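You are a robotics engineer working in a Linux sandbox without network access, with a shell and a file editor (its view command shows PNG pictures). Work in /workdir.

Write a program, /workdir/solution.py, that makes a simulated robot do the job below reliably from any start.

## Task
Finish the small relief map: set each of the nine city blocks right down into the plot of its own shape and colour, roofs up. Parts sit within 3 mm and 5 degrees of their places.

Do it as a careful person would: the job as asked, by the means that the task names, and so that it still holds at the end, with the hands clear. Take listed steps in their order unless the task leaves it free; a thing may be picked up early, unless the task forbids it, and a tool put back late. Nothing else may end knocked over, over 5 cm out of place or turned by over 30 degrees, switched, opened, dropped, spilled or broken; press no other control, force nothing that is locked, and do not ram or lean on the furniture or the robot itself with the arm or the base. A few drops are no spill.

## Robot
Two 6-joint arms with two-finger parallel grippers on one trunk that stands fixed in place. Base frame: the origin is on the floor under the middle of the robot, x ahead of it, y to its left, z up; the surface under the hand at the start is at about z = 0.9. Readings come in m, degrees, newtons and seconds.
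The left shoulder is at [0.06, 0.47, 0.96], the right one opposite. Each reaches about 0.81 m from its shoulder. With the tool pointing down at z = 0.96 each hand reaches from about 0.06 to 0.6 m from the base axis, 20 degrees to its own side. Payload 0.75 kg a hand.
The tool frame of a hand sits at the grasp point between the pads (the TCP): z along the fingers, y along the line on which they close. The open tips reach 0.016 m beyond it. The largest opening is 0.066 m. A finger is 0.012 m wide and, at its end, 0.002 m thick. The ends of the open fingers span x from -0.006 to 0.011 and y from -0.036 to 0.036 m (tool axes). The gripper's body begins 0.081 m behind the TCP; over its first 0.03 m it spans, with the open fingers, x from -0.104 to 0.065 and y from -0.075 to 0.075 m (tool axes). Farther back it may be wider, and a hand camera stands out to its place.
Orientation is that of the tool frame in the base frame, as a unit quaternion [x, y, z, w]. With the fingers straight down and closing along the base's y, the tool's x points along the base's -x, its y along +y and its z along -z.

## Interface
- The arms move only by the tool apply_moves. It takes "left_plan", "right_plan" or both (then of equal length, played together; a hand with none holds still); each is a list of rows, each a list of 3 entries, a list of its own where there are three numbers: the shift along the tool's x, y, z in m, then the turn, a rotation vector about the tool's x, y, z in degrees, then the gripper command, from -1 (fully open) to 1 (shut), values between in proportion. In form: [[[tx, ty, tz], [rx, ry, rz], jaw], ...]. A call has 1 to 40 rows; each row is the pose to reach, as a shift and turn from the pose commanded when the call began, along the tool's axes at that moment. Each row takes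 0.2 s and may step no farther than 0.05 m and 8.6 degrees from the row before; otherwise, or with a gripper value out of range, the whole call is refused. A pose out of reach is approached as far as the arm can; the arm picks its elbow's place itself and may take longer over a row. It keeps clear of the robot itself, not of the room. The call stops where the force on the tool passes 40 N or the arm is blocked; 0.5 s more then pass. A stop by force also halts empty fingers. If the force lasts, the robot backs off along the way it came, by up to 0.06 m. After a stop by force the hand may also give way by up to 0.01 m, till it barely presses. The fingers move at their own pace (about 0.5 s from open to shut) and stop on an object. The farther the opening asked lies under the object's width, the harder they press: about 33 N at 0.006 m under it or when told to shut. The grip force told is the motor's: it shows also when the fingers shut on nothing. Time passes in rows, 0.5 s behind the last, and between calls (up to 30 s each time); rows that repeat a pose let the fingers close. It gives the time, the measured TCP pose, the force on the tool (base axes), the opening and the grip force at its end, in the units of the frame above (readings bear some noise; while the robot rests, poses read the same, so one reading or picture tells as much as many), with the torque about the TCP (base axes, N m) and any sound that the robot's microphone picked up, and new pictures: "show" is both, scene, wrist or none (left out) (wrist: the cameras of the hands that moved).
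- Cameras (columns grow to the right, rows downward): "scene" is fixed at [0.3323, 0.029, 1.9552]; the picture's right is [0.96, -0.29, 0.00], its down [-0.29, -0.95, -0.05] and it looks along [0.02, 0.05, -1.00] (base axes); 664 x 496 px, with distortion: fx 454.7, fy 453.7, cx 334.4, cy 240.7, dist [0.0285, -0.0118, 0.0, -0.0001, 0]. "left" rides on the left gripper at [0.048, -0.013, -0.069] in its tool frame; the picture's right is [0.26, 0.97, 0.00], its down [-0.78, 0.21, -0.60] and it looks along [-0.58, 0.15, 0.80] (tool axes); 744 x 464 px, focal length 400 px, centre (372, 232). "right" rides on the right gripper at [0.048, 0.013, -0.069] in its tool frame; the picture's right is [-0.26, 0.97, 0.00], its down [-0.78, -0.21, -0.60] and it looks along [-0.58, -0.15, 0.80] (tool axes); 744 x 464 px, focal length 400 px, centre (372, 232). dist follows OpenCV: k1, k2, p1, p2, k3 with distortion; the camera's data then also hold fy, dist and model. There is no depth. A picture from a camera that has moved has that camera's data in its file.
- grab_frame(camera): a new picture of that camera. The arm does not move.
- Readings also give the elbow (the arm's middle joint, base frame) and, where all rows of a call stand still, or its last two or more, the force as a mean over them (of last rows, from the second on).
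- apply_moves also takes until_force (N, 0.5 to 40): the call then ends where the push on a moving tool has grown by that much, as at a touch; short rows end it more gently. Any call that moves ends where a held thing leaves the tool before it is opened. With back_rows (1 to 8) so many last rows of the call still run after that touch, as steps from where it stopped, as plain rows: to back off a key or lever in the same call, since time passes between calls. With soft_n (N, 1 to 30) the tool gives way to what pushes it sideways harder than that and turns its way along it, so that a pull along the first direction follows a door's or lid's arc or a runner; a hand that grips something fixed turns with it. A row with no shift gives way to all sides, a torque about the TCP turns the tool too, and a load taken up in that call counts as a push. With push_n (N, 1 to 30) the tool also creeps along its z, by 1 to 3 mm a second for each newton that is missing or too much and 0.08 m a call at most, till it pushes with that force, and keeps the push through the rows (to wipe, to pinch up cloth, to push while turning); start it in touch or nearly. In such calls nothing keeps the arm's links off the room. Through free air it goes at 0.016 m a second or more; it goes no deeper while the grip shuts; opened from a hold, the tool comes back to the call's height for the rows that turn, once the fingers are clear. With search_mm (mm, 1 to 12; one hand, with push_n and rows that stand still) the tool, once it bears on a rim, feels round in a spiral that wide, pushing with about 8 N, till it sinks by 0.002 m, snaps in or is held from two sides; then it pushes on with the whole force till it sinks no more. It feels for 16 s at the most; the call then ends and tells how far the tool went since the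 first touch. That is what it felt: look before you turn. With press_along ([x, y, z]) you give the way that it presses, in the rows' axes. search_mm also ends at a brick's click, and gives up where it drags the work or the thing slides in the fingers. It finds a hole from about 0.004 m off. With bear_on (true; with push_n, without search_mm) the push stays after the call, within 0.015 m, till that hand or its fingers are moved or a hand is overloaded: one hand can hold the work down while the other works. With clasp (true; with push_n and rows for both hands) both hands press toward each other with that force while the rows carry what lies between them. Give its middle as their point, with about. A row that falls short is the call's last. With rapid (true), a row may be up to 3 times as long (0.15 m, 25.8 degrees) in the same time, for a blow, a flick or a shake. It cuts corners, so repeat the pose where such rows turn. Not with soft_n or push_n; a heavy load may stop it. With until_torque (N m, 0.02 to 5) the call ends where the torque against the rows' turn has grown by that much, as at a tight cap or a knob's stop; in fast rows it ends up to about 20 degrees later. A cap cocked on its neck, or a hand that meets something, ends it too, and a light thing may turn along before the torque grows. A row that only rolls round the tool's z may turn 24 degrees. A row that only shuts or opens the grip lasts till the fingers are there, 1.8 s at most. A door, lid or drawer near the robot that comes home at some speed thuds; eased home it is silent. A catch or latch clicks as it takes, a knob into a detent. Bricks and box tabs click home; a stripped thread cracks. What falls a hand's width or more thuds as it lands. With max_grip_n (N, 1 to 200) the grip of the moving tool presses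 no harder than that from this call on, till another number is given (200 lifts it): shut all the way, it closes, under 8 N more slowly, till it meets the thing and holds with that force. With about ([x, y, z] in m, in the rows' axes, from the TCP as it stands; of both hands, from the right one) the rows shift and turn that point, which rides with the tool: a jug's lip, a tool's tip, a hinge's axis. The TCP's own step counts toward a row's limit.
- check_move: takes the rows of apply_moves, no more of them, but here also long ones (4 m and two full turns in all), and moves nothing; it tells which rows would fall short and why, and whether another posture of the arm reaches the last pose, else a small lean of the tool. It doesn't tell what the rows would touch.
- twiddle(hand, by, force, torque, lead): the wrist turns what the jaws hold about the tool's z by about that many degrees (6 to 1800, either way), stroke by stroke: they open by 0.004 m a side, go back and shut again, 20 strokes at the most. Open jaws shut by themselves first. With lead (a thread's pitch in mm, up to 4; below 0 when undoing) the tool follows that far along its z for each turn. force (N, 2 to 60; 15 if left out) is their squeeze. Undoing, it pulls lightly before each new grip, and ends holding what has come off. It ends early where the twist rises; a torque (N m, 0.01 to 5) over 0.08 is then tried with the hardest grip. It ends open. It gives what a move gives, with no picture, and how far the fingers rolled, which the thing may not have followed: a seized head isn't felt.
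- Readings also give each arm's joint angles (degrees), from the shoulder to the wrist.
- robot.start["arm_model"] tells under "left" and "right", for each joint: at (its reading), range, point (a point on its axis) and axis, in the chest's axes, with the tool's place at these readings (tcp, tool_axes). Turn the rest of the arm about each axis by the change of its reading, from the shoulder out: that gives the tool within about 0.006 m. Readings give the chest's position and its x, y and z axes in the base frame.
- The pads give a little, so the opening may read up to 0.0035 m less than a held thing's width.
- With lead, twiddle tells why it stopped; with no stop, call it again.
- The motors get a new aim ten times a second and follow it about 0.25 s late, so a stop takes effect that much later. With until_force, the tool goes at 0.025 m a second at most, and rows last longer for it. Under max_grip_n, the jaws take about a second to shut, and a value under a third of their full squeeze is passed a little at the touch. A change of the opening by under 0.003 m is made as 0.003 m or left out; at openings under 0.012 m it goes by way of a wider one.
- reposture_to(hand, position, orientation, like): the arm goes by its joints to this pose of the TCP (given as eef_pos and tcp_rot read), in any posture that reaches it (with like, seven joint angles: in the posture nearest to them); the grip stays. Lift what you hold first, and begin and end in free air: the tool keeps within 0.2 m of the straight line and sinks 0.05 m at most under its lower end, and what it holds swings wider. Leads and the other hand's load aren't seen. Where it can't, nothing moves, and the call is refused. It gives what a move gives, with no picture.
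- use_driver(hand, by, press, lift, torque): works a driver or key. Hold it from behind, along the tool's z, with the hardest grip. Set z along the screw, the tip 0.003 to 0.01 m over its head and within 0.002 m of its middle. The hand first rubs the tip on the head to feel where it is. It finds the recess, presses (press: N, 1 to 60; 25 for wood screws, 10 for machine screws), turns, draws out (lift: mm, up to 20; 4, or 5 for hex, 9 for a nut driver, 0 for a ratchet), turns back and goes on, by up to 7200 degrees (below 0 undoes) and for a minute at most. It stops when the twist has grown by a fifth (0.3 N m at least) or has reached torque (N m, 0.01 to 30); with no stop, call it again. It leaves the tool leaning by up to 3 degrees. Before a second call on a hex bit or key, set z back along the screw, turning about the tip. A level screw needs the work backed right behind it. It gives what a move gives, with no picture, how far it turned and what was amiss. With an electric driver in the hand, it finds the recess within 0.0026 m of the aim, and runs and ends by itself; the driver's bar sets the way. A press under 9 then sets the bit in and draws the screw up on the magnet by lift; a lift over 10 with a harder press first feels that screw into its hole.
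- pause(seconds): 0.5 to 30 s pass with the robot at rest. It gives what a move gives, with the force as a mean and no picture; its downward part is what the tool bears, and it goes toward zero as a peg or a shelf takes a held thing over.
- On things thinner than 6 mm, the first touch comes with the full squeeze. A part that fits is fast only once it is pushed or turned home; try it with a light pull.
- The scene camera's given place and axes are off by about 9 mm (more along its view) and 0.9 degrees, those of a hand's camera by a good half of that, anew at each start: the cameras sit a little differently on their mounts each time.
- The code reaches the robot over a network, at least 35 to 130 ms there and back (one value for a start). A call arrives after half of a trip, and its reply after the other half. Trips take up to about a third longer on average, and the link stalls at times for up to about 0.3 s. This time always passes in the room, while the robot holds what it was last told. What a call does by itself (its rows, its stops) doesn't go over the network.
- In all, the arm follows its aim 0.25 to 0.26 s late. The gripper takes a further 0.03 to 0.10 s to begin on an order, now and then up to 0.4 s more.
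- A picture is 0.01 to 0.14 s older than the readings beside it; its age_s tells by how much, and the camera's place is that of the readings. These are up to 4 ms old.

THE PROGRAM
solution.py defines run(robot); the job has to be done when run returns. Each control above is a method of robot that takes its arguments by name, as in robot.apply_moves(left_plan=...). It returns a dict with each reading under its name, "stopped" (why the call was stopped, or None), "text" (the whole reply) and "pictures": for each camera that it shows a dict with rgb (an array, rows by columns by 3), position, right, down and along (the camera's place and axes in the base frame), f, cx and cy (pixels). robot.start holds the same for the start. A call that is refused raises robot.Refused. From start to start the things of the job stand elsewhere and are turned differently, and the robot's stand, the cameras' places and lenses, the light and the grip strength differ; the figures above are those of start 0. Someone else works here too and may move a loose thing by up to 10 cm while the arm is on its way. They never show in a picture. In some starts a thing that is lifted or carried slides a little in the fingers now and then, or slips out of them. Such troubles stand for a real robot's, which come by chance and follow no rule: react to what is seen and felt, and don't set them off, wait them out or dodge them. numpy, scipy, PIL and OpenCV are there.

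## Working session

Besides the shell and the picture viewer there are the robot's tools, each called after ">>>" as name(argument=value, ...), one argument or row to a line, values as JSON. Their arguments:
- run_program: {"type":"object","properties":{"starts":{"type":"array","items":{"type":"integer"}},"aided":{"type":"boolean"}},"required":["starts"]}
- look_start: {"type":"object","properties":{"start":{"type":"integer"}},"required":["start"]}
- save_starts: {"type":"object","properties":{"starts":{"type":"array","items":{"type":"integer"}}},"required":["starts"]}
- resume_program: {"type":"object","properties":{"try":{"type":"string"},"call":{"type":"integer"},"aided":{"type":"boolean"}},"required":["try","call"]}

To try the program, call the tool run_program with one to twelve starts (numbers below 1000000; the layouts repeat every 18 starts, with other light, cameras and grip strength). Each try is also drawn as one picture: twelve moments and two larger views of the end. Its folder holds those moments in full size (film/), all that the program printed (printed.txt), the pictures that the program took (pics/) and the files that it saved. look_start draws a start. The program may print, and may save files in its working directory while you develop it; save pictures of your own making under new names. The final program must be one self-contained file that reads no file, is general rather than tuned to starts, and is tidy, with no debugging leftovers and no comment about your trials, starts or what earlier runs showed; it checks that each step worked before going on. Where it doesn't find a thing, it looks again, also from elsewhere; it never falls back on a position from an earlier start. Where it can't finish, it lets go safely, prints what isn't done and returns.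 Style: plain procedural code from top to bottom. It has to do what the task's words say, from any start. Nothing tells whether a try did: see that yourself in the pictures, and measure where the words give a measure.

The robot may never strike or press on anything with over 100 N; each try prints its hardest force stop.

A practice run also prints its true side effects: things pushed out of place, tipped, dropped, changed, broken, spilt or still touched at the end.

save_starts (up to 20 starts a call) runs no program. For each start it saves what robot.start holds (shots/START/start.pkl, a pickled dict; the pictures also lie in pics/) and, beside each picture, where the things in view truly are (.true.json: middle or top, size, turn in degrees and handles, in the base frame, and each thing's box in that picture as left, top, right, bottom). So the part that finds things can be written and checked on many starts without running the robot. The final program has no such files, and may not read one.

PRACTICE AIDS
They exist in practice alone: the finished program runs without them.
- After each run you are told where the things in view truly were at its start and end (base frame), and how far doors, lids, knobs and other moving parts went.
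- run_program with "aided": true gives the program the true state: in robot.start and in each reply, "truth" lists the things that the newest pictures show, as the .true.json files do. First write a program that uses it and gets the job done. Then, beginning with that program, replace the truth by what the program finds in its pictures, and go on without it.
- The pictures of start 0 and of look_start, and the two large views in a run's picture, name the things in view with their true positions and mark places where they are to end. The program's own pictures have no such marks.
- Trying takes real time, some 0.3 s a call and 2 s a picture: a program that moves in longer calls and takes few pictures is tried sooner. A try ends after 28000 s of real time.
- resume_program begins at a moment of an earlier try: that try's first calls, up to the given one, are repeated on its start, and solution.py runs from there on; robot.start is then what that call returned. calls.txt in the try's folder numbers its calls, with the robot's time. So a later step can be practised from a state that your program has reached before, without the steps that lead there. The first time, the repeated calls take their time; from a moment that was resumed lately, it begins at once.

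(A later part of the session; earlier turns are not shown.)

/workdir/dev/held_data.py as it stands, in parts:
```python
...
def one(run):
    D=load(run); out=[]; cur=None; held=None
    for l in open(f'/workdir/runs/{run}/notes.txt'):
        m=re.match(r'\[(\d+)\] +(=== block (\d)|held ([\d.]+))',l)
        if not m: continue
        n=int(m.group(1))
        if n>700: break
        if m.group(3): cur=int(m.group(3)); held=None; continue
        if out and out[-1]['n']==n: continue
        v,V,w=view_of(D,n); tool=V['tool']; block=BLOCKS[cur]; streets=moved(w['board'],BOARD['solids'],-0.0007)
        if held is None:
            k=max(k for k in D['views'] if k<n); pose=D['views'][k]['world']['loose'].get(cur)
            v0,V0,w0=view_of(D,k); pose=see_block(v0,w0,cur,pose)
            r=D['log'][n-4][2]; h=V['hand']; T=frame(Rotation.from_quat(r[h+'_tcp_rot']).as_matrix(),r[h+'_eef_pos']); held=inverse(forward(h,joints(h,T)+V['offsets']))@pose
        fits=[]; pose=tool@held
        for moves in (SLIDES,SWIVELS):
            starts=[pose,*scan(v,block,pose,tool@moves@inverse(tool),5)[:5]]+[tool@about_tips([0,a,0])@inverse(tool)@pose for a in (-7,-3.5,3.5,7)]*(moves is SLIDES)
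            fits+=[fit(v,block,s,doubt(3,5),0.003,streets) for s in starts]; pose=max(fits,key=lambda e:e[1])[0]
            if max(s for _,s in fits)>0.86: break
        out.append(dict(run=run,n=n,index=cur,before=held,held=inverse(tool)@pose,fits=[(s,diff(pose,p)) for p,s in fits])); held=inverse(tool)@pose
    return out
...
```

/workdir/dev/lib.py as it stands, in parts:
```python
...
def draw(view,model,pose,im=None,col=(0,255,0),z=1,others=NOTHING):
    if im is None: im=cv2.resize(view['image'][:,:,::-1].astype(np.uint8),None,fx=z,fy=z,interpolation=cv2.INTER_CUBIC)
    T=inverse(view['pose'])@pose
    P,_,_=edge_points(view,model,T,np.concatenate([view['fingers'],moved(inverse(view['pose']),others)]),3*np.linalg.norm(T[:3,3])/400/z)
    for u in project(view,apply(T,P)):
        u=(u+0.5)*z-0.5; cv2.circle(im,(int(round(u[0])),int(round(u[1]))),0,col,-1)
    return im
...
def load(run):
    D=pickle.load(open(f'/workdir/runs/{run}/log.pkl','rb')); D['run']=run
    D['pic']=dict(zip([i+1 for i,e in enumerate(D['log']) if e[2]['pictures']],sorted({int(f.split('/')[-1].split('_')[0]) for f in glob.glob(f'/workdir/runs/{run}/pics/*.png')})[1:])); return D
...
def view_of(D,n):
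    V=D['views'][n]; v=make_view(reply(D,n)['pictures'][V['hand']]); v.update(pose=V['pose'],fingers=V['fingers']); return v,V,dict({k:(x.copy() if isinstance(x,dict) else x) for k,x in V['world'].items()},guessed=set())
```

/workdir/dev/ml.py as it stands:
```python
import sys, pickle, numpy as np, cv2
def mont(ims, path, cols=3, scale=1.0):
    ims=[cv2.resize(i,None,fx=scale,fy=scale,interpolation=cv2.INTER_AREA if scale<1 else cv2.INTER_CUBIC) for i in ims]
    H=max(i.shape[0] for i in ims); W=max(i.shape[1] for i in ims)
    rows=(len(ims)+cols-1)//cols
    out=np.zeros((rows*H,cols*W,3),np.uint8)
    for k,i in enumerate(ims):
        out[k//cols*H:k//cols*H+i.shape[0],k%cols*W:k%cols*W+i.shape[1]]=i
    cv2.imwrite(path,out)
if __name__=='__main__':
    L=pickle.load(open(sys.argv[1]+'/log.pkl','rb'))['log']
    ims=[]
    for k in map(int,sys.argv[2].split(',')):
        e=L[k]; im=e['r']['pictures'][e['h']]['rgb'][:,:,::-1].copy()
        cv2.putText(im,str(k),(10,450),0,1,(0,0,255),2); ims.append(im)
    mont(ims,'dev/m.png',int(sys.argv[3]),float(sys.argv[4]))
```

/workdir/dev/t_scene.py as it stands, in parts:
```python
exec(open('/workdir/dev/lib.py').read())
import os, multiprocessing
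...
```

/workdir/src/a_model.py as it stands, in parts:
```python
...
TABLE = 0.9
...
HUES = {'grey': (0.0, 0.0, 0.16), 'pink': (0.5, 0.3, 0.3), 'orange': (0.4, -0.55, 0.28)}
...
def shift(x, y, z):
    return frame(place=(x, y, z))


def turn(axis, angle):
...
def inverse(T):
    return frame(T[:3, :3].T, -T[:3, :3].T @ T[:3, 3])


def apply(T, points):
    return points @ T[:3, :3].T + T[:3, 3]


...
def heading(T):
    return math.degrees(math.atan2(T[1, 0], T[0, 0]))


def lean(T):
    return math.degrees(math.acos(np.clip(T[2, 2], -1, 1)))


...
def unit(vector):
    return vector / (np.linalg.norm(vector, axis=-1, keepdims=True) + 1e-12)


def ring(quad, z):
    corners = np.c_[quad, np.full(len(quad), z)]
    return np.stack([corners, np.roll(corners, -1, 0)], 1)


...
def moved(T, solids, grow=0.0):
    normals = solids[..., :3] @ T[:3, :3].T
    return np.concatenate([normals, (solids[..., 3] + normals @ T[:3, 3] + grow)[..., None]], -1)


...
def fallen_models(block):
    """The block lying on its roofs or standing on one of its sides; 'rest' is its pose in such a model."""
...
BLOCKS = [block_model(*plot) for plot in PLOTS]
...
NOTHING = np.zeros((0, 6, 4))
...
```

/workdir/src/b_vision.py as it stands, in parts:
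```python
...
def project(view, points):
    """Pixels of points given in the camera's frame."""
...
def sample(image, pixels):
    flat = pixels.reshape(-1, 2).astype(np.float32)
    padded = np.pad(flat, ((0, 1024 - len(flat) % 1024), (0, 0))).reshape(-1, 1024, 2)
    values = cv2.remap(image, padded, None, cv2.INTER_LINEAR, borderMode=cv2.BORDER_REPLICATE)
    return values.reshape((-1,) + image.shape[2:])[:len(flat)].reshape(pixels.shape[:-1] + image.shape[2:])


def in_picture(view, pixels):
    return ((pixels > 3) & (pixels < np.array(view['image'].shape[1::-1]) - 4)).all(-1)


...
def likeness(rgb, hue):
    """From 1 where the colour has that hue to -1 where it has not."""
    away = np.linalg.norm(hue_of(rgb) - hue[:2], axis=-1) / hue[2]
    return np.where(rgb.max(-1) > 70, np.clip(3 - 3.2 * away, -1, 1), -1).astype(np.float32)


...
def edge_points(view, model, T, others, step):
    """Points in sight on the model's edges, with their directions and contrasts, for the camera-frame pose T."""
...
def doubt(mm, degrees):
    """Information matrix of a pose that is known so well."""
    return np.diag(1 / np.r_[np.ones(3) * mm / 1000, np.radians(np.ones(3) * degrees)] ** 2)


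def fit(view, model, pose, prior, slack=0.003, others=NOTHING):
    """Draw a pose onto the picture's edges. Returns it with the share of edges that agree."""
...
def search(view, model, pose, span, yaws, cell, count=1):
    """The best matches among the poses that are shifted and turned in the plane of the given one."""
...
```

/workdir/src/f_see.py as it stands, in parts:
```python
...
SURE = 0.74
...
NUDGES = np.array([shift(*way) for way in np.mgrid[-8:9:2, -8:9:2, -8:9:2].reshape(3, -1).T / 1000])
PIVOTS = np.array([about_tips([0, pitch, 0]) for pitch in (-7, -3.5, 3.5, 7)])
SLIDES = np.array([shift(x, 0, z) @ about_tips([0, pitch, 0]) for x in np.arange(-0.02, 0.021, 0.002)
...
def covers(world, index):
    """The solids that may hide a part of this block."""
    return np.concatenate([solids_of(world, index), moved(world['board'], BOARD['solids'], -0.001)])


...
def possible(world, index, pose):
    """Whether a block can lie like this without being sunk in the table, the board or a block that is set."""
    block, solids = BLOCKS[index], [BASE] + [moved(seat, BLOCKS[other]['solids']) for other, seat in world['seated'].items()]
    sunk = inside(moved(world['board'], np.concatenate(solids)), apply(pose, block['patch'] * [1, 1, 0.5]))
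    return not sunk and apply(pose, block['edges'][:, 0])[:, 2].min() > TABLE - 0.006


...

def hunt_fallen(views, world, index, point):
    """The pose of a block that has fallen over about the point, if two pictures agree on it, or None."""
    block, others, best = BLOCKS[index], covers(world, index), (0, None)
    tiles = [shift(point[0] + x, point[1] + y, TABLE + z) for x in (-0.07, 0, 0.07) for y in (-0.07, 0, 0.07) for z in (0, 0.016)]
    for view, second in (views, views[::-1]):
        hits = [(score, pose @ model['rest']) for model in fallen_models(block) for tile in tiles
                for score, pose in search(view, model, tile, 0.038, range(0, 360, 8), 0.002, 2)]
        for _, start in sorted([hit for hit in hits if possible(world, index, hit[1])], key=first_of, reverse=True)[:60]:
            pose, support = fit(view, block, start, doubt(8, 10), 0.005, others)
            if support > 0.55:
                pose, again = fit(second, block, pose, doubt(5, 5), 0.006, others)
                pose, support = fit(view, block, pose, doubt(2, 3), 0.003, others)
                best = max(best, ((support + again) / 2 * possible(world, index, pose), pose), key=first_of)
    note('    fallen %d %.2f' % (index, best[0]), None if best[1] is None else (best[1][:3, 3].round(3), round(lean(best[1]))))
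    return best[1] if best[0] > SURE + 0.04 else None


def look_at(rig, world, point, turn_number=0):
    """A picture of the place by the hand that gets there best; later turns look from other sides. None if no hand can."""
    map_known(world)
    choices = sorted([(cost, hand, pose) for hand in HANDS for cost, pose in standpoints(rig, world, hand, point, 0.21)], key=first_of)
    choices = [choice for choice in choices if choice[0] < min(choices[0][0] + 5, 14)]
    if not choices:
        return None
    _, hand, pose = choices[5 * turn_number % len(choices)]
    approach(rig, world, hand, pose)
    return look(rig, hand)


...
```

View /workdir/dev/m.png

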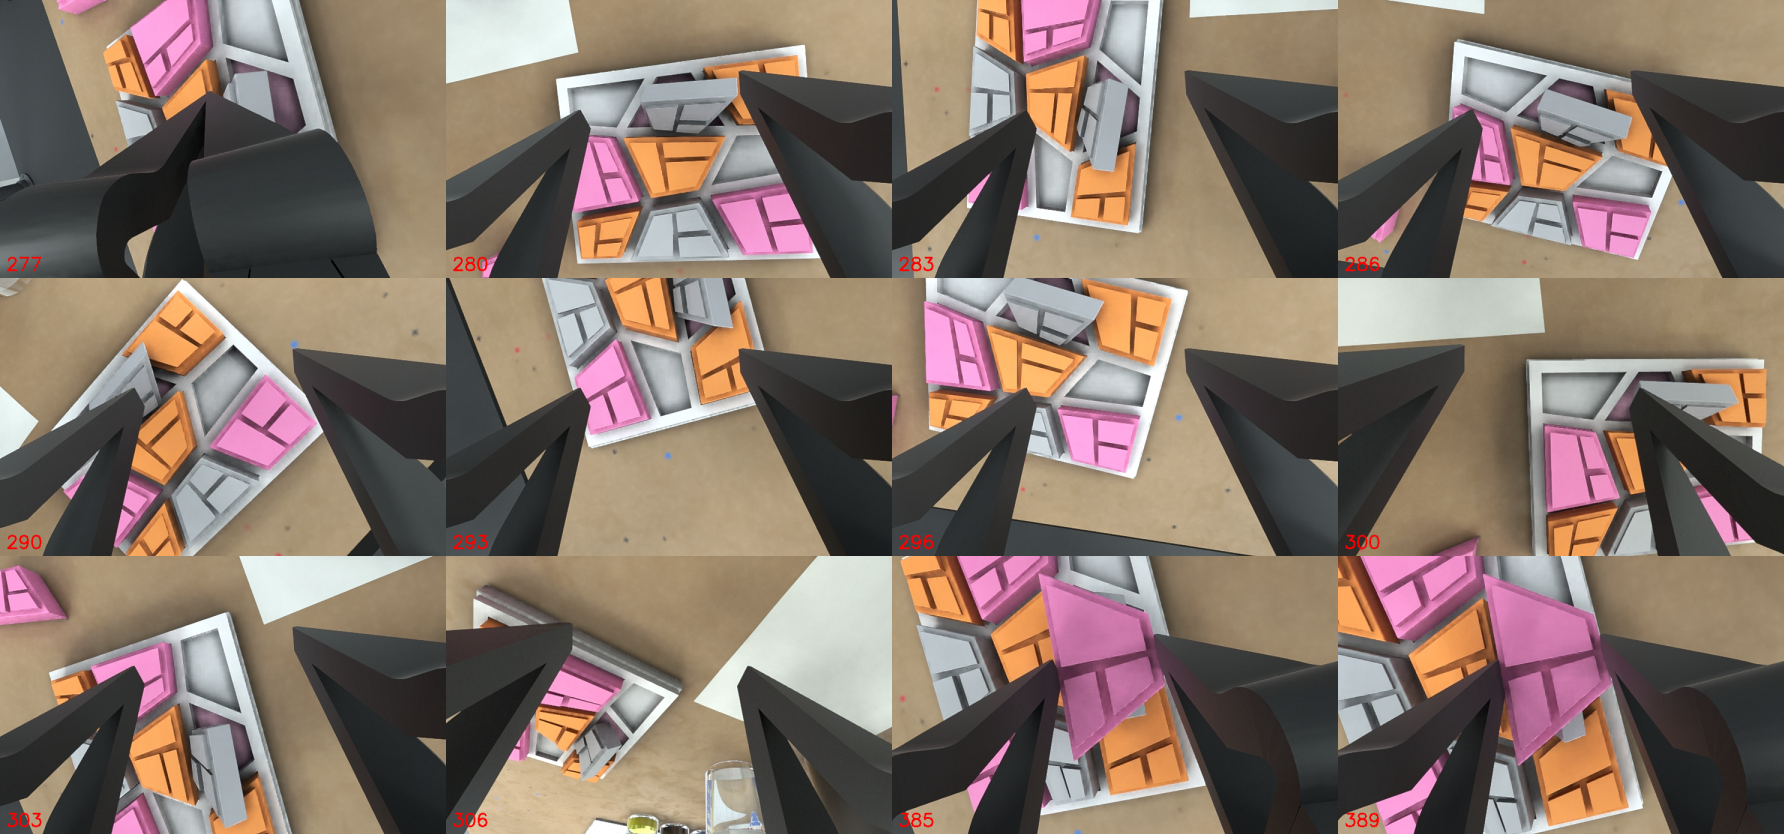

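```bash
cd /workdir && python - <<'E'
p='src/f_see.py'; s=open(p).read()
old=s[s.index('def hunt_fallen('):s.index('def look_at(')]
new='''def fit_twice(views, world, index, start):
    """(support, pose) of a block's fit in two pictures."""
    block, others = BLOCKS[index], covers(world, index)
    pose, support = fit(views[0], block, start, doubt(8, 10), 0.005, others)
    if support < 0.55:
        return 0, pose
    pose, again = fit(views[1], block, pose, doubt(5, 5), 0.006, others)
    pose, support = fit(views[0], block, pose, doubt(2, 3), 0.003, others)
    return (support + again) / 2 * possible(world, index, pose), pose


def hunt_fallen(views, world, index, point):
    """The pose of a block that has fallen over about the point, if two pictures agree on it, or None."""
    tiles = [shift(point[0] + x, point[1] + y, TABLE + z) for x in (-0.07, 0, 0.07) for y in (-0.07, 0, 0.07) for z in (0, 0.016)]
    fits = []
    for pair in (views, views[::-1]):
        hits = [(score, pose @ model['rest']) for model in fallen_models(BLOCKS[index]) for tile in tiles
                for score, pose in search(pair[0], model, tile, 0.038, range(0, 360, 8), 0.002, 2)]
        hits = sorted([hit for hit in hits if possible(world, index, hit[1])], key=first_of, reverse=True)
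        fits += [fit_twice(pair, world, index, start) for _, start in hits[:60]]
    for count in (6, 2):
        fits.sort(key=first_of, reverse=True)
        if fits and 0.5 < fits[0][0] < 0.88:
            fits += [fit_twice(pair, world, index, pose @ jolt) for _, pose in fits[:count] for jolt in JOLTS for pair in (views, views[::-1])]
    support, pose = max(fits, key=first_of, default=(0, None))
    note('    fallen %d %.2f' % (index, support), None if pose is None else (pose[:3, 3].round(3), round(lean(pose))))
    return pose if support > SURE + 0.04 else None


'''
s=s.replace(old,new)
s=s.replace("PIVOTS = ","JOLTS = [turn(axis, angle) for axis in 'xyz' for angle in (-24, -12, 12, 24)]\nPIVOTS = ",1)
open(p,'w').write(s)
E
cat > dev/t2.py <<'E'
exec(open('/workdir/dev/lib.py').read())
import re
def note(*a): print('      now',*a,flush=True)
for run in sys.argv[1:]:
    D=load(run)
    ns=sorted(D['views'])
    for line in open(f'runs/{run}/notes.txt'):
        m=re.match(r'\[(\d+)\]\s+fallen (\d) ',line)
        if not m: continue
        n,i=int(m[1]),int(m[2]); p=ns[ns.index(n)-1]
        v0,_,_=view_of(D,p); v1,V,w=view_of(D,n)
        w['loose'].pop(i,None); w['seated'].pop(i,None)
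        o,d=v1['pose'][:3,3],v1['pose'][:3,:3]@[0,-0.15,1]
        point=o+d*(0.92-o[2])/d[2]
        t=time.time(); print(run,line.strip()); hunt_fallen([v0,v1],w,i,point); print('      %.0f s'%(time.time()-t))
E
(timeout 570 python dev/t2.py 022_start34 > /tmp/a.txt &  timeout 570 python dev/t2.py 022_start2 022_start9 022_start23 022_start35 022_start37 > /tmp/b.txt; wait); cat /tmp/a.txt /tmp/b.txt | paste - - - | sed 's/array//g; s/  */ /g'
```

```text
022_start34 [283] fallen 0 0.73 (([ 0.5 , -0.02, 0.92]), 179)	 now fallen 0 0.71 (([ 0.5 , -0.02, 0.92]), 179)	 31 s
022_start34 [286] fallen 0 0.76 (([ 0.5 , -0.08, 0.95]), 90)	 now fallen 0 0.85 (([0.55, 0.03, 0.92]), 83)	 30 s
022_start34 [293] fallen 0 0.59 (([ 0.42, -0.11, 0.92]), 179)	 now fallen 0 0.59 (([ 0.42, -0.11, 0.92]), 178)	 29 s
022_start34 [296] fallen 0 0.57 (([ 0.43, -0.12, 0.94]), 179)	 now fallen 0 0.71 (([ 0.48, -0.07, 0.93]), 86)	 31 s
022_start34 [303] fallen 0 0.61 (([ 0.5 , -0.08, 0.93]), 88)	 now fallen 0 0.49 (([0.58, 0.03, 0.92]), 168)	 21 s
022_start34 [306] fallen 0 0.61 (([ 0.5 , -0.08, 0.94]), 90)	 now fallen 0 0.55 (([0.56, 0.06, 0.92]), 93)	 32 s
022_start34 [695] fallen 0 0.43 (([ 0.56, -0.43, 0.95]), 90)	 now fallen 0 0.47 (([ 0.62, -0.38, 0.94]), 92)	 21 s
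022_start34 [697] fallen 0 0.43 (([ 0.62, -0.49, 0.94]), 173)	 now fallen 0 0.49 (([ 0.62, -0.5 , 0.92]), 173)	 22 s
022_start34 [707] fallen 0 0.65 (([0.42, 0.36, 0.92]), 83)	 now fallen 0 0.59 (([0.41, 0.35, 0.92]), 80)	 29 s
022_start34 [709] fallen 0 0.55 (([0.42, 0.34, 0.94]), 171)	 now fallen 0 0.56 (([0.42, 0.34, 0.94]), 159)	 29 s
022_start34 [718] fallen 0 0.57 (([0.42, 0.36, 0.92]), 178)	 now fallen 0 0.75 (([0.42, 0.36, 0.92]), 159)	 29 s
022_start34 [721] fallen 0 0.47 (([0.27, 0.42, 0.92]), 170)	 now fallen 0 0.49 (([0.29, 0.44, 0.94]), 80)	 24 s
022_start34 [729] fallen 0 0.53 (([ 0.18, -0.54, 0.92]), 176)	 now fallen 0 0.70 (([ 0.21, -0.45, 0.93]), 85)	 28 s
022_start34 [731] fallen 0 0.52 (([ 0.18, -0.47, 0.92]), 93)	 now fallen 0 0.50 (([ 0.21, -0.48, 0.93]), 81)	 20 s
022_start34 [739] fallen 0 0.56 (([ 0.38, -0.18, 0.94]), 172)	 now fallen 0 0.60 (([ 0.38, -0.17, 0.94]), 160)	 29 s
022_start34 [742] fallen 0 0.49 (([ 0.42, -0.12, 0.94]), 92)	 now fallen 0 0.48 (([ 0.4 , -0.13, 0.94]), 85)	 21 s
022_start34 [747] fallen 0 0.48 (([ 0.5 , -0.13, 0.93]), 91)	 now fallen 0 0.48 (([ 0.52, -0.07, 0.94]), 84)	 20 s
022_start34 [749] fallen 0 0.50 (([ 0.66, -0.12, 0.94]), 95)	 now fallen 0 0.44 (([ 0.47, -0.16, 0.94]), 95)	 16 s
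022_start34 [754] fallen 0 0.00 None	 now fallen 0 0.00 (([ 0.26, -0.34, 0.94]), 90)	 15 s
022_start34 [756] fallen 0 0.30 (([ 0.45, -0.2 , 0.94]), 89)	 now fallen 0 0.33 (([ 0.47, -0.2 , 0.94]), 90)	 15 s
022_start34 [761] fallen 0 0.61 (([ 0.62, -0.35, 0.94]), 91)	 now fallen 0 0.70 (([ 0.63, -0.35, 0.94]), 66)	 20 s
022_start34 [764] fallen 0 0.57 (([ 0.64, -0.35, 0.92]), 177)	 now fallen 0 0.57 (([ 0.62, -0.36, 0.94]), 101)	 19 s
022_start34 [769] fallen 0 0.37 (([ 0.26, -0.54, 0.93]), 96)	 now fallen 0 0.39 (([ 0.26, -0.54, 0.93]), 96)	 15 s
022_start34 [772] fallen 0 0.42 (([ 0.26, -0.54, 0.93]), 96)	 now fallen 0 0.42 (([ 0.26, -0.54, 0.93]), 96)	022_start2 [340] fallen 7 0.78 (([0.47, 0.01, 0.93]), 175)
 now fallen 7 0.94 (([0.47, 0.01, 0.92]), 177)	 36 s	022_start2 [343] fallen 7 0.99 (([0.47, 0.01, 0.93]), 175)
 now fallen 7 0.99 (([0.47, 0.01, 0.93]), 175)	 24 s	022_start2 [414] fallen 7 0.89 (([ 0.45, -0.38, 0.93]), 90)
 now fallen 7 0.89 (([ 0.45, -0.38, 0.93]), 90)	 23 s	022_start9 [327] fallen 0 0.97 (([ 0.47, -0.3 , 0.92]), 177)
 now fallen 0 0.97 (([ 0.47, -0.3 , 0.92]), 177)	 24 s	022_start9 [551] fallen 0 0.86 (([ 0.39, -0.3 , 0.92]), 90)
 now fallen 0 0.86 (([ 0.39, -0.3 , 0.92]), 90)	 30 s	022_start9 [565] fallen 0 0.90 (([ 0.39, -0.25, 0.92]), 90)
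 now fallen 0 0.90 (([ 0.39, -0.25, 0.92]), 90)	 24 s	022_start9 [624] fallen 0 0.95 (([0.6 , 0.1 , 0.92]), 177)
 now fallen 0 0.95 (([0.6 , 0.1 , 0.92]), 177)	 23 s	022_start9 [651] fallen 0 0.88 (([0.45, 0.27, 0.93]), 90)
 now fallen 0 0.88 (([0.45, 0.27, 0.93]), 90)	 22 s	022_start23 [223] fallen 3 0.85 (([0.38, 0.29, 0.93]), 90)
 now fallen 3 0.89 (([0.38, 0.29, 0.92]), 90)	 30 s	022_start35 [46] fallen 8 0.97 (([ 0.36, -0.34, 0.92]), 179)
 now fallen 8 0.97 (([ 0.36, -0.34, 0.92]), 179)	 26 s	022_start35 [461] fallen 8 0.91 (([ 0.47, -0.34, 0.93]), 90)
 now fallen 8 0.91 (([ 0.47, -0.34, 0.93]), 90)	 19 s	022_start37 [235] fallen 3 0.87 (([0.42, 0.18, 0.93]), 90)
 now fallen 3 0.87 (([0.42, 0.19, 0.93]), 90)	 31 s	
```

```bash
cd /workdir && cat > dev/t2.py <<'E'
exec(open('/workdir/dev/lib.py').read())
def note(*a): print('      now',*a,flush=True)
D=load('022_start34')
ims=[]
F=[]
_ft=fit_twice
def fit_twice(*a):
    r=_ft(*a); F.append(r); return r
for p,n in ((280,283),(283,286)):
    v0,_,_=view_of(D,p); v1,V,w=view_of(D,n)
    F.clear()
    o,d=v1['pose'][:3,3],v1['pose'][:3,:3]@[0,-0.15,1]
    point=o+d*(0.92-o[2])/d[2]; print(point)
    hunt_fallen([v0,v1],w,0,point)
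    F.sort(key=first_of,reverse=True)
    for s,P in F[:8]: print('%.2f'%s,P[:3,3],round(lean(P)))
    near=[f for f in F if np.linalg.norm(f[1][:2,3]-[0.5,-0.08])<0.025]
    for s,P in near[:4]: print(' near %.2f'%s,P[:3,3],round(lean(P)))
    for v in (v0,v1):
        im=draw(v,BLOCKS[0],F[0][1],z=1.5,col=(0,0,255))
        if near: im=draw(v,BLOCKS[0],near[0][1],im,z=1.5)
        ims.append(im)
mont(ims,'dev/m.png',2,0.85)
E
python dev/t2.py
```

```text
[ 0.49 -0.06  0.92]
      now     fallen 0 0.71 (array([ 0.5 , -0.02,  0.92]), 179)
0.71 [ 0.5  -0.02  0.92] 179
0.63 [ 0.5  -0.03  0.92] 178
0.63 [ 0.5  -0.03  0.93] 177
0.63 [ 0.5  -0.03  0.93] 177
0.62 [ 0.5  -0.03  0.93] 170
0.62 [ 0.5  -0.03  0.93] 170
0.59 [ 0.49 -0.01  0.94] 160
0.58 [ 0.49 -0.01  0.94] 168
 near 0.50 [ 0.5  -0.09  0.94] 91
 near 0.49 [ 0.52 -0.1   0.94] 90
 near 0.46 [ 0.52 -0.1   0.94] 89
 near 0.45 [ 0.52 -0.1   0.94] 89
[ 0.49 -0.06  0.92]
      now     fallen 0 0.85 (array([0.55, 0.03, 0.92]), 83)
0.85 [0.55 0.03 0.92] 83
0.85 [0.55 0.03 0.92] 83
0.85 [0.55 0.03 0.92] 83
0.83 [0.55 0.03 0.92] 83
0.81 [ 0.5  -0.08  0.95] 98
0.81 [0.56 0.03 0.92] 92
0.81 [0.56 0.03 0.92] 92
0.80 [0.56 0.03 0.92] 92
 near 0.81 [ 0.5  -0.08  0.95] 98
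 near 0.78 [ 0.5  -0.07  0.95] 97
 near 0.74 [ 0.5  -0.07  0.95] 91
 near 0.71 [ 0.5  -0.07  0.95] 91
```

View /workdir/dev/m.png

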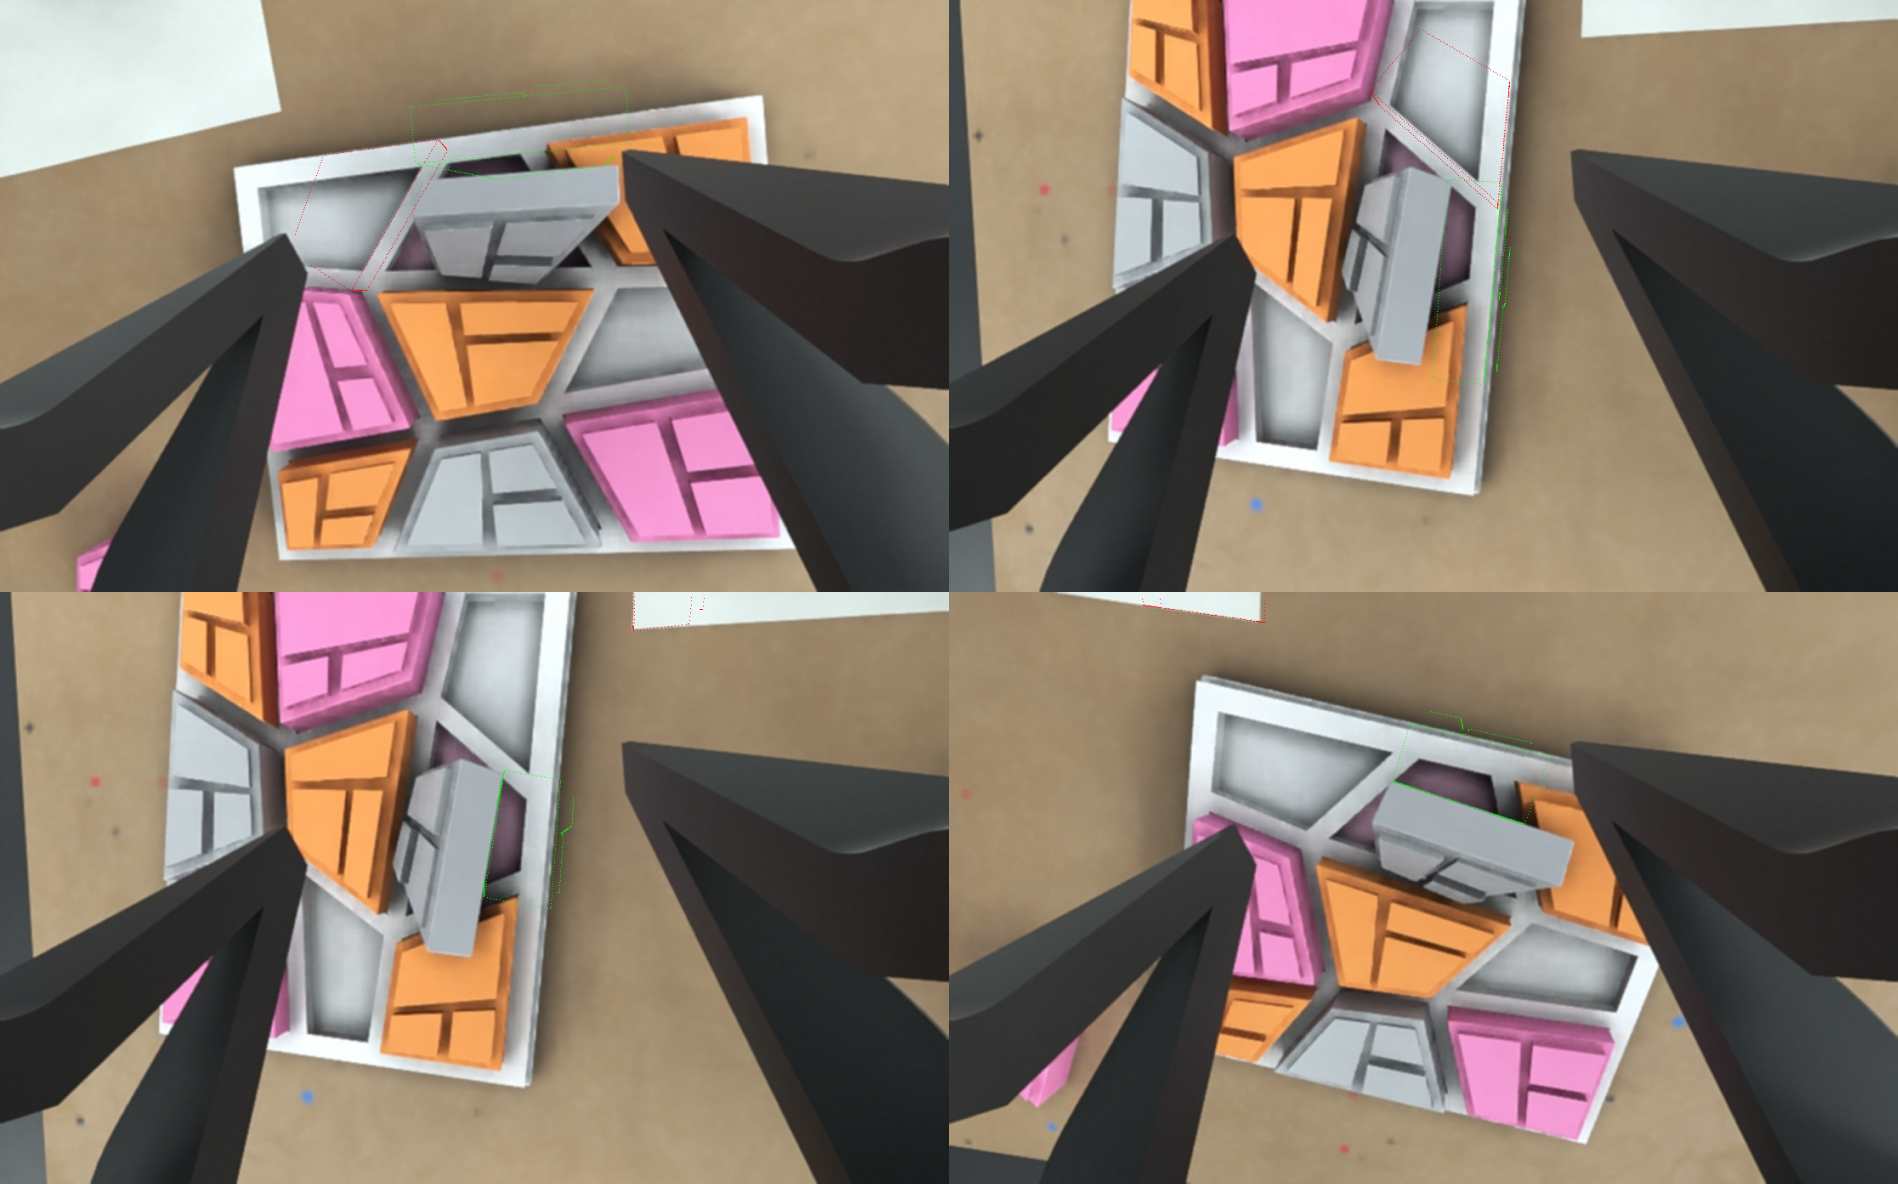

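```bash
cd /workdir && cat > dev/t2.py <<'E'
exec(open('/workdir/dev/lib.py').read())
D=load('022_start34')
vs=[view_of(D,n)[0] for n in (280,283,286)]
w=view_of(D,286)[2]
# triangulate the top face's middle
rays=[]
for v,px in zip(vs,((520/1.275,192/1.275),((1412-949)/1.275,265/1.275),((1472-949)/1.275,(835-592)/1.275))):
    d=v['pose'][:3,:3]@np.r_[(np.array(px)-v['centre'])/v['focal'],1]; rays.append((v['pose'][:3,3],unit(d)))
A=sum(np.eye(3)-np.outer(d,d) for o,d in rays); b=sum((np.eye(3)-np.outer(d,d))@o for o,d in rays)
c=np.linalg.solve(A,b); print(c*1000)
block=BLOCKS[0]
best=[]
for k,model in enumerate(fallen_models(block)):
    for vi,v in enumerate(vs):
        for z in (0.008,0.016,0.024):
            for score,pose in search(v,model,shift(c[0],c[1],TABLE+z),0.012,range(0,360,8),0.002,2):
                s,P=fit_twice([v,vs[vi-1]],w,0,pose@model['rest'])
                best.append((s,P,k,vi,z,score))
best.sort(key=first_of,reverse=True)
for s,P,k,vi,z,score in best[:10]: print('%.2f'%s,P[:3,3]*1000,round(lean(P)),k,vi,z,'%.2f'%score)
pickle.dump(best[0][1],open('/tmp/P.pkl','wb'))
mont([draw(v,block,best[0][1],z=1.5) for v in vs],'dev/m.png',3,0.55)
E
python dev/t2.py
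```

```text
[486.54 -81.94 945.99]
0.76 [496.03 -80.14 929.95] 89 1 2 0.008 0.86
0.74 [497.14 -79.6  932.63] 91 1 2 0.016 0.82
0.73 [494.73 -85.74 943.62] 82 3 2 0.024 0.80
0.64 [500.21 -78.97 938.83] 99 1 1 0.024 0.79
0.63 [499.11 -81.82 940.38] 96 1 2 0.024 0.80
0.61 [499.37 -72.08 954.32] 178 0 2 0.024 0.75
0.59 [493.7  -91.57 944.58] 82 4 2 0.016 0.78
0.59 [497.55 -73.05 942.78] 176 0 2 0.016 0.73
0.58 [495.63 -79.28 927.81] 88 1 1 0.008 0.83
0.56 [499.12 -79.87 932.95] 92 1 1 0.016 0.80
```

View /workdir/dev/m.png

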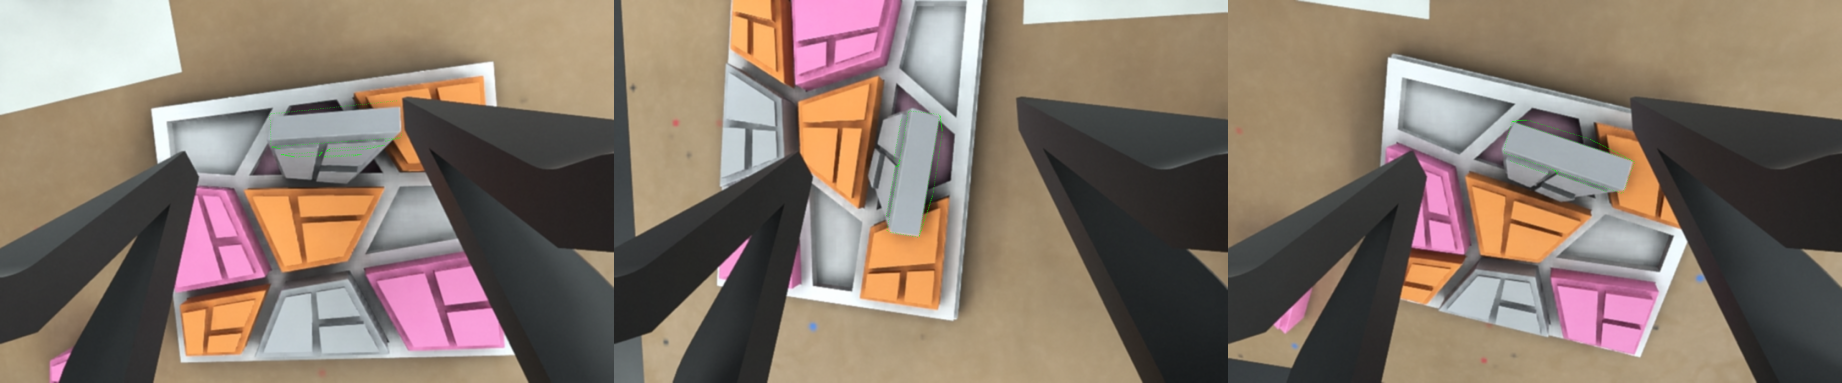

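```bash
cd /workdir && cat > dev/t2.py <<'E'
exec(open('/workdir/dev/lib.py').read())
D=load('022_start34')
vs=[view_of(D,n)[0] for n in (280,283,286)]
w=view_of(D,286)[2]
c=np.array([486.54,-81.94,945.99])/1000
block=BLOCKS[0]
best=[]
_p=possible
def possible(*a): return True
for k,model in enumerate(fallen_models(block)):
  if k:
    for vi,v in enumerate(vs):
        for z in (0.0,0.008,0.016):
          for y0 in range(0,360,90):
            for score,pose in search(v,model,shift(c[0],c[1],TABLE+z),0.012,range(y0,y0+90,8),0.002,1):
                s,P=fit_twice([v,vs[vi-1]],w,0,pose@model['rest'])
                best.append((s,P,k,vi,z,score))
best.sort(key=first_of,reverse=True)
for s,P,k,vi,z,score in best[:10]: print('%.2f'%s,P[:3,3]*1000,P[:3,2],round(lean(P)),k,vi,z,'%.2f'%score,_p(w,0,P))
pickle.dump(best[0][1],open('/tmp/P.pkl','wb'))
mont([draw(v,block,best[0][1],z=2.5)[100:800,400:1300] for v in vs],'dev/m.png',3,0.7)
E
python dev/t2.py
```

```text
0.82 [493.2  -81.31 923.74] [-0.97  0.19  0.11] 83 1 2 0.0 0.88 False
0.76 [496.05 -80.16 929.99] [-0.98  0.18  0.01] 89 1 2 0.008 0.87 True
0.75 [497.21 -79.53 932.79] [-0.98  0.17 -0.02] 91 1 2 0.016 0.83 True
0.69 [494.15 -86.22 940.23] [-0.97  0.2   0.14] 82 3 2 0.016 0.79 False
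0.67 [489.11 -92.78 912.87] [-0.97  0.19  0.13] 82 3 2 0.0 0.83 False
0.64 [493.09 -81.31 922.04] [-0.97  0.19  0.11] 84 1 1 0.0 0.90 False
0.63 [491.12 -89.71 923.99] [-0.97  0.2   0.14] 82 3 2 0.008 0.79 False
0.61 [493.69 -87.46 938.4 ] [-0.97  0.2   0.14] 82 2 2 0.016 0.74 False
0.59 [495.65 -79.46 928.07] [-0.98  0.19  0.03] 88 1 1 0.008 0.85 True
0.57 [493.81 -91.28 944.98] [-0.97  0.2   0.14] 82 4 2 0.016 0.81 True
```

View /workdir/dev/m.png

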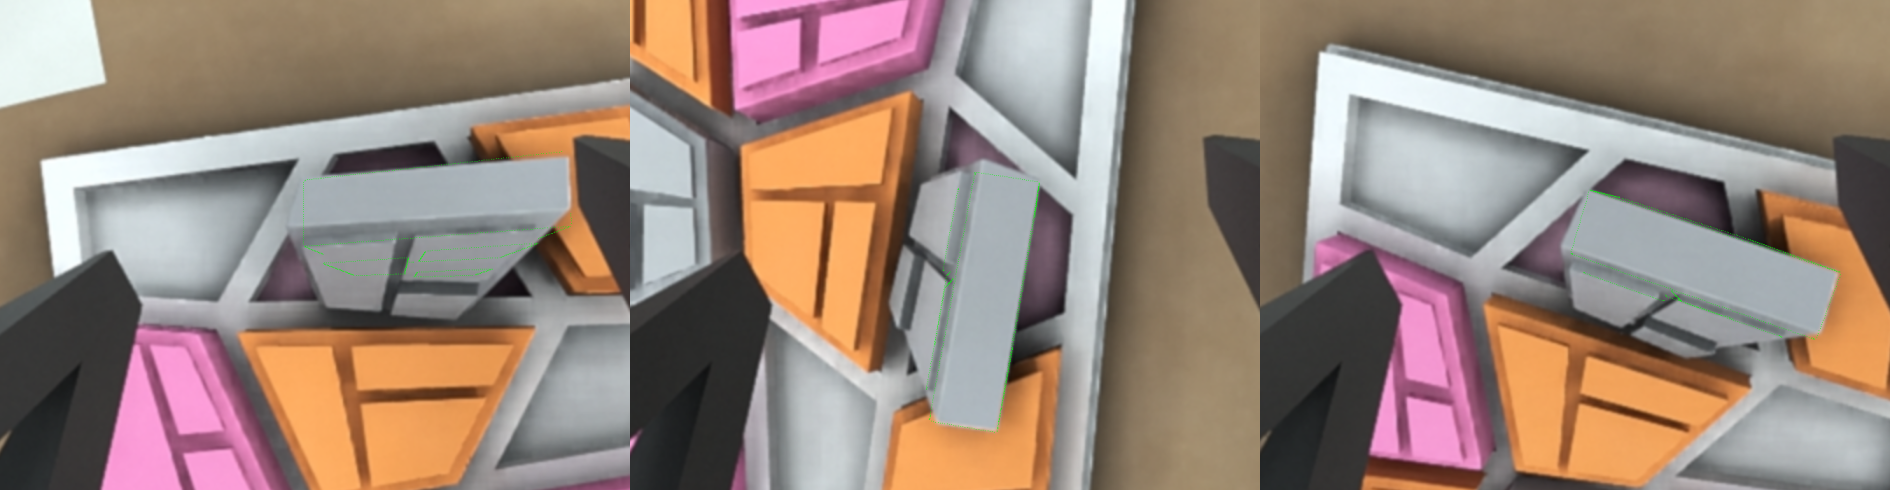

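```bash
cd /workdir && python - <<'E'
p='src/f_see.py'; s=open(p).read()
old=s[s.index('def fit_twice('):s.index('def look_at(')]
new='''def plainness(view, block, pose, others):
    """How much of the block's sides and underside shows its colour without a mark; 0 if it is not all in the picture."""
    to_camera, quad = inverse(view['pose']), block['quad']
    if not in_picture(view, project(view, apply(to_camera @ pose, block['patch']))).all():
        return 0
    lines = np.concatenate([0.85 * ring(quad, 0) + 0.15 * ring(quad, 0)[:, ::-1] + [0, 0, block['top'] / 2], ring(0.7 * quad, 0)])
    solids = np.concatenate([view['fingers'], moved(to_camera, others)])
    points, directions, _ = edge_points(view, dict(block, edges=lines), to_camera @ pose, solids, 0.002)
    if len(points) < 8:
        return 0
    here, ahead = (sample(view['image'], project(view, apply(to_camera @ pose, points + way * directions))) for way in (0, 0.004))
    return np.mean((likeness(here, HUES[block['colour']]) > -0.5) & (np.abs(np.log(here / ahead)).max(1) < 0.1))


def fit_twice(views, world, index, start):
    """(merit, pose) of a block's fit in two pictures."""
    block, others = BLOCKS[index], covers(world, index)
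    pose, support = fit(views[0], block, start, doubt(8, 10), 0.005, others)
    if support < 0.55:
        return 0, pose
    pose, again = fit(views[1], block, pose, doubt(5, 5), 0.006, others)
    pose, support = fit(views[0], block, pose, doubt(2, 3), 0.003, others)
    plain = np.mean([plainness(view, block, pose, others) for view in views])
    return (support + again) / 2 * possible(world, index, pose) * min(plain / 0.85, 1), pose


def hunt_fallen(views, world, index, point):
    """The pose of a block that has fallen over about the point, if two pictures agree on it, or None."""
    tiles = [shift(point[0] + x, point[1] + y, TABLE + z) for x in (-0.07, 0, 0.07) for y in (-0.07, 0, 0.07) for z in (0, 0.016)]
    fits = []
    for pair in (views, views[::-1]):
        hits = [(score, pose @ model['rest']) for model in fallen_models(BLOCKS[index]) for tile in tiles
                for score, pose in search(pair[0], model, tile, 0.038, range(0, 360, 8), 0.002, 2)]
        hits = sorted([hit for hit in hits if possible(world, index, hit[1])], key=first_of, reverse=True)
        fits += [fit_twice(pair, world, index, start) for _, start in hits[:60]]
    for count in (4, 2, 1):
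        fits.sort(key=first_of, reverse=True)
        for _, pose in fits[:count] if fits and 0.4 < fits[0][0] < 0.88 else []:
            corners = apply(pose, BLOCKS[index]['edges'][:8, 0])
            top = shift(*apply(inverse(pose), corners[np.argsort(corners[:, 2])[4:]].mean(0)))
            fits += [fit_twice(pair, world, index, pose @ top @ jolt @ inverse(top)) for jolt in JOLTS for pair in (views, views[::-1])]
    support, pose = max(fits, key=first_of, default=(0, None))
    note('    fallen %d %.2f' % (index, support), None if pose is None else (pose[:3, 3].round(3), round(lean(pose))))
    return pose if support > SURE + 0.04 else None


'''
s=s.replace(old,new)
s=s.replace("(-24, -12, 12, 24)]","(-30, -15, 15, 30)]",1)
open(p,'w').write(s)
E
cat > dev/t2.py <<'E'
exec(open('/workdir/dev/lib.py').read())
def note(*a): print('      now',*a,flush=True)
D=load('022_start34')
ims=[]
F=[]
_ft=fit_twice
def fit_twice(*a):
    r=_ft(*a); F.append(r); return r
for p,n in ((280,283),(283,286)):
    v0,_,_=view_of(D,p); v1,V,w=view_of(D,n)
    F.clear()
    point=np.array([0.49,-0.08,0.92])
    hunt_fallen([v0,v1],w,0,point)
    F.sort(key=first_of,reverse=True)
    for s,P in F[:8]: print('%.2f'%s,P[:3,3],round(lean(P)),[plainness(v,BLOCKS[0],P,covers(w,0)) for v in (v0,v1)])
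    for v in (v0,v1):
        ims.append(draw(v,BLOCKS[0],F[0][1],z=2.5)[100:800,400:1300])
mont(ims,'dev/m.png',4,0.5)
E
python dev/t2.py
```

```text
      now     fallen 0 0.47 (array([ 0.5 , -0.01,  0.93]), 178)
0.47 [ 0.5  -0.01  0.93] 178 [np.float64(0.7384615384615385), np.float64(0.676923076923077)]
0.46 [ 0.42 -0.11  0.92] 179 [np.float64(0.6206896551724138), np.float64(0.6818181818181818)]
0.45 [0.5  0.01 0.94] 92 [np.float64(0.9142857142857143), np.float64(0.8181818181818182)]
0.44 [ 0.5  -0.01  0.93] 165 [np.float64(0.6867469879518072), np.float64(0.6265060240963856)]
0.44 [ 0.5  -0.01  0.93] 165 [np.float64(0.6867469879518072), np.float64(0.6265060240963856)]
0.44 [ 0.5  -0.01  0.93] 165 [np.float64(0.6867469879518072), np.float64(0.6265060240963856)]
0.43 [ 0.42 -0.11  0.92] 166 [np.float64(0.6181818181818182), np.float64(0.6590909090909091)]
0.43 [ 0.42 -0.11  0.92] 166 [np.float64(0.6181818181818182), np.float64(0.6590909090909091)]
      now     fallen 0 0.68 (array([ 0.5 , -0.07,  0.94]), 179)
0.68 [ 0.5  -0.07  0.94] 179 [np.float64(0.8426966292134831), np.float64(0.8202247191011236)]
0.65 [ 0.51 -0.02  0.94] 162 [np.float64(0.7752808988764045), np.float64(0.797752808988764)]
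0.64 [ 0.51 -0.02  0.94] 163 [np.float64(0.7865168539325843), np.float64(0.797752808988764)]
0.63 [ 0.5  -0.09  0.94] 90 [np.float64(1.0), np.float64(0.6842105263157895)]
0.63 [ 0.5  -0.08  0.93] 90 [np.float64(1.0), np.float64(0.96)]
0.62 [ 0.5  -0.05  0.94] 91 [np.float64(1.0), np.float64(1.0)]
0.61 [ 0.5  -0.05  0.94] 90 [np.float64(1.0), np.float64(0.7428571428571429)]
0.61 [ 0.51 -0.02  0.95] 171 [np.float64(0.77), np.float64(0.77)]
```

View /workdir/dev/m.png

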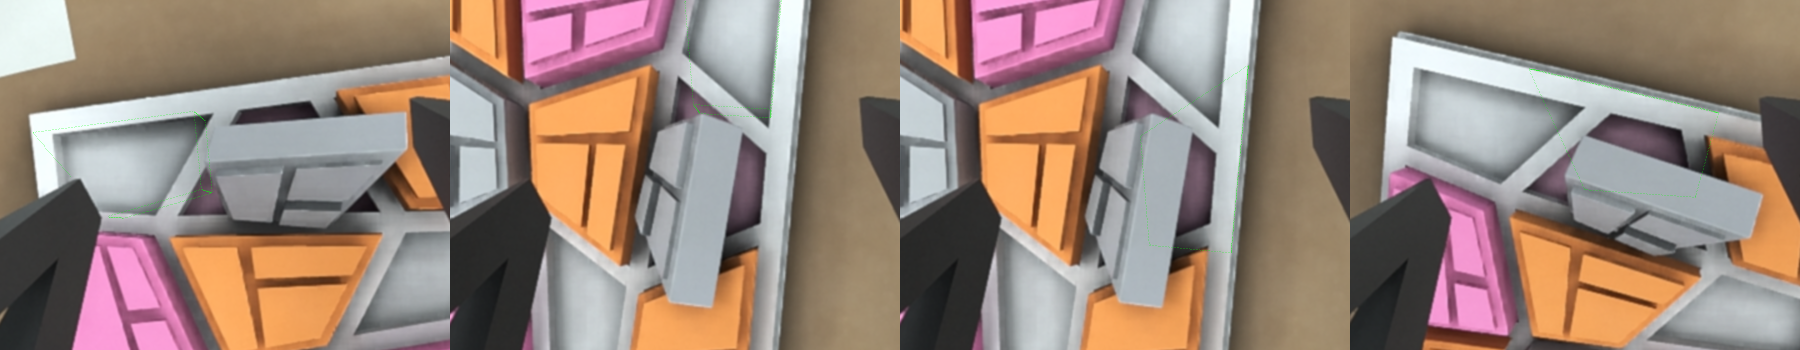

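```bash
cd /workdir && cat > dev/t2.py <<'E'
exec(open('/workdir/dev/lib.py').read())
D=load('022_start34')
vs=[view_of(D,n)[0] for n in (280,283,286)]
w=view_of(D,286)[2]
block=BLOCKS[0]
P0=pickle.load(open('/tmp/P.pkl','rb'))
top=shift(*block['quad'][2:].mean(0),block['top']/2)
rng=np.random.default_rng(0)
best=[]
for _ in range(400):
    S=shift(*rng.normal(0,[0.004,0.004,0.012]))@P0@top@turn('x',rng.uniform(-45,45))@turn('z',rng.uniform(-20,20))@inverse(top)
    sup=[]
    for v in vs+vs[:1]:
        S,s=fit(v,block,S,doubt(8,10) if not sup else doubt(5,5),0.005,NOTHING); sup.append(s)
        if s<0.45: break
    else: best.append((np.mean(sup[1:]),S,sup))
best.sort(key=first_of,reverse=True)
for s,P,sup in best[:6]: print('%.2f'%s,P[:3,3]*1000,P[:3,2],P[:3,0],round(lean(P)),np.array(sup),possible(w,0,P))
pickle.dump(best[0][1],open('/tmp/P2.pkl','wb'))
print(w['board'][:3,3],heading(w['board']))
mont([draw(v,block,best[0][1],z=2.5)[100:800,400:1300] for v in vs],'dev/m.png',3,0.7)
E
python dev/t2.py
```

```text
0.81 [485.5  -77.71 927.04] [-0.77  0.22  0.6 ] [-0.18 -0.97  0.13] 53 [0.81 0.82 0.81 0.79] True
0.81 [485.5  -77.71 927.05] [-0.77  0.22  0.6 ] [-0.18 -0.97  0.13] 53 [0.8  0.82 0.81 0.79] True
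0.81 [485.5  -77.7  927.04] [-0.77  0.22  0.6 ] [-0.18 -0.97  0.13] 53 [0.81 0.82 0.81 0.79] True
0.81 [485.5  -77.71 927.05] [-0.77  0.22  0.6 ] [-0.18 -0.97  0.13] 53 [0.81 0.82 0.81 0.79] True
0.81 [485.5  -77.71 927.04] [-0.77  0.22  0.6 ] [-0.18 -0.97  0.13] 53 [0.8  0.82 0.81 0.79] True
0.81 [485.5  -77.71 927.04] [-0.77  0.22  0.6 ] [-0.18 -0.97  0.13] 53 [0.82 0.82 0.81 0.79] True
[ 0.43 -0.06  0.9 ] -96.58274720213318
```

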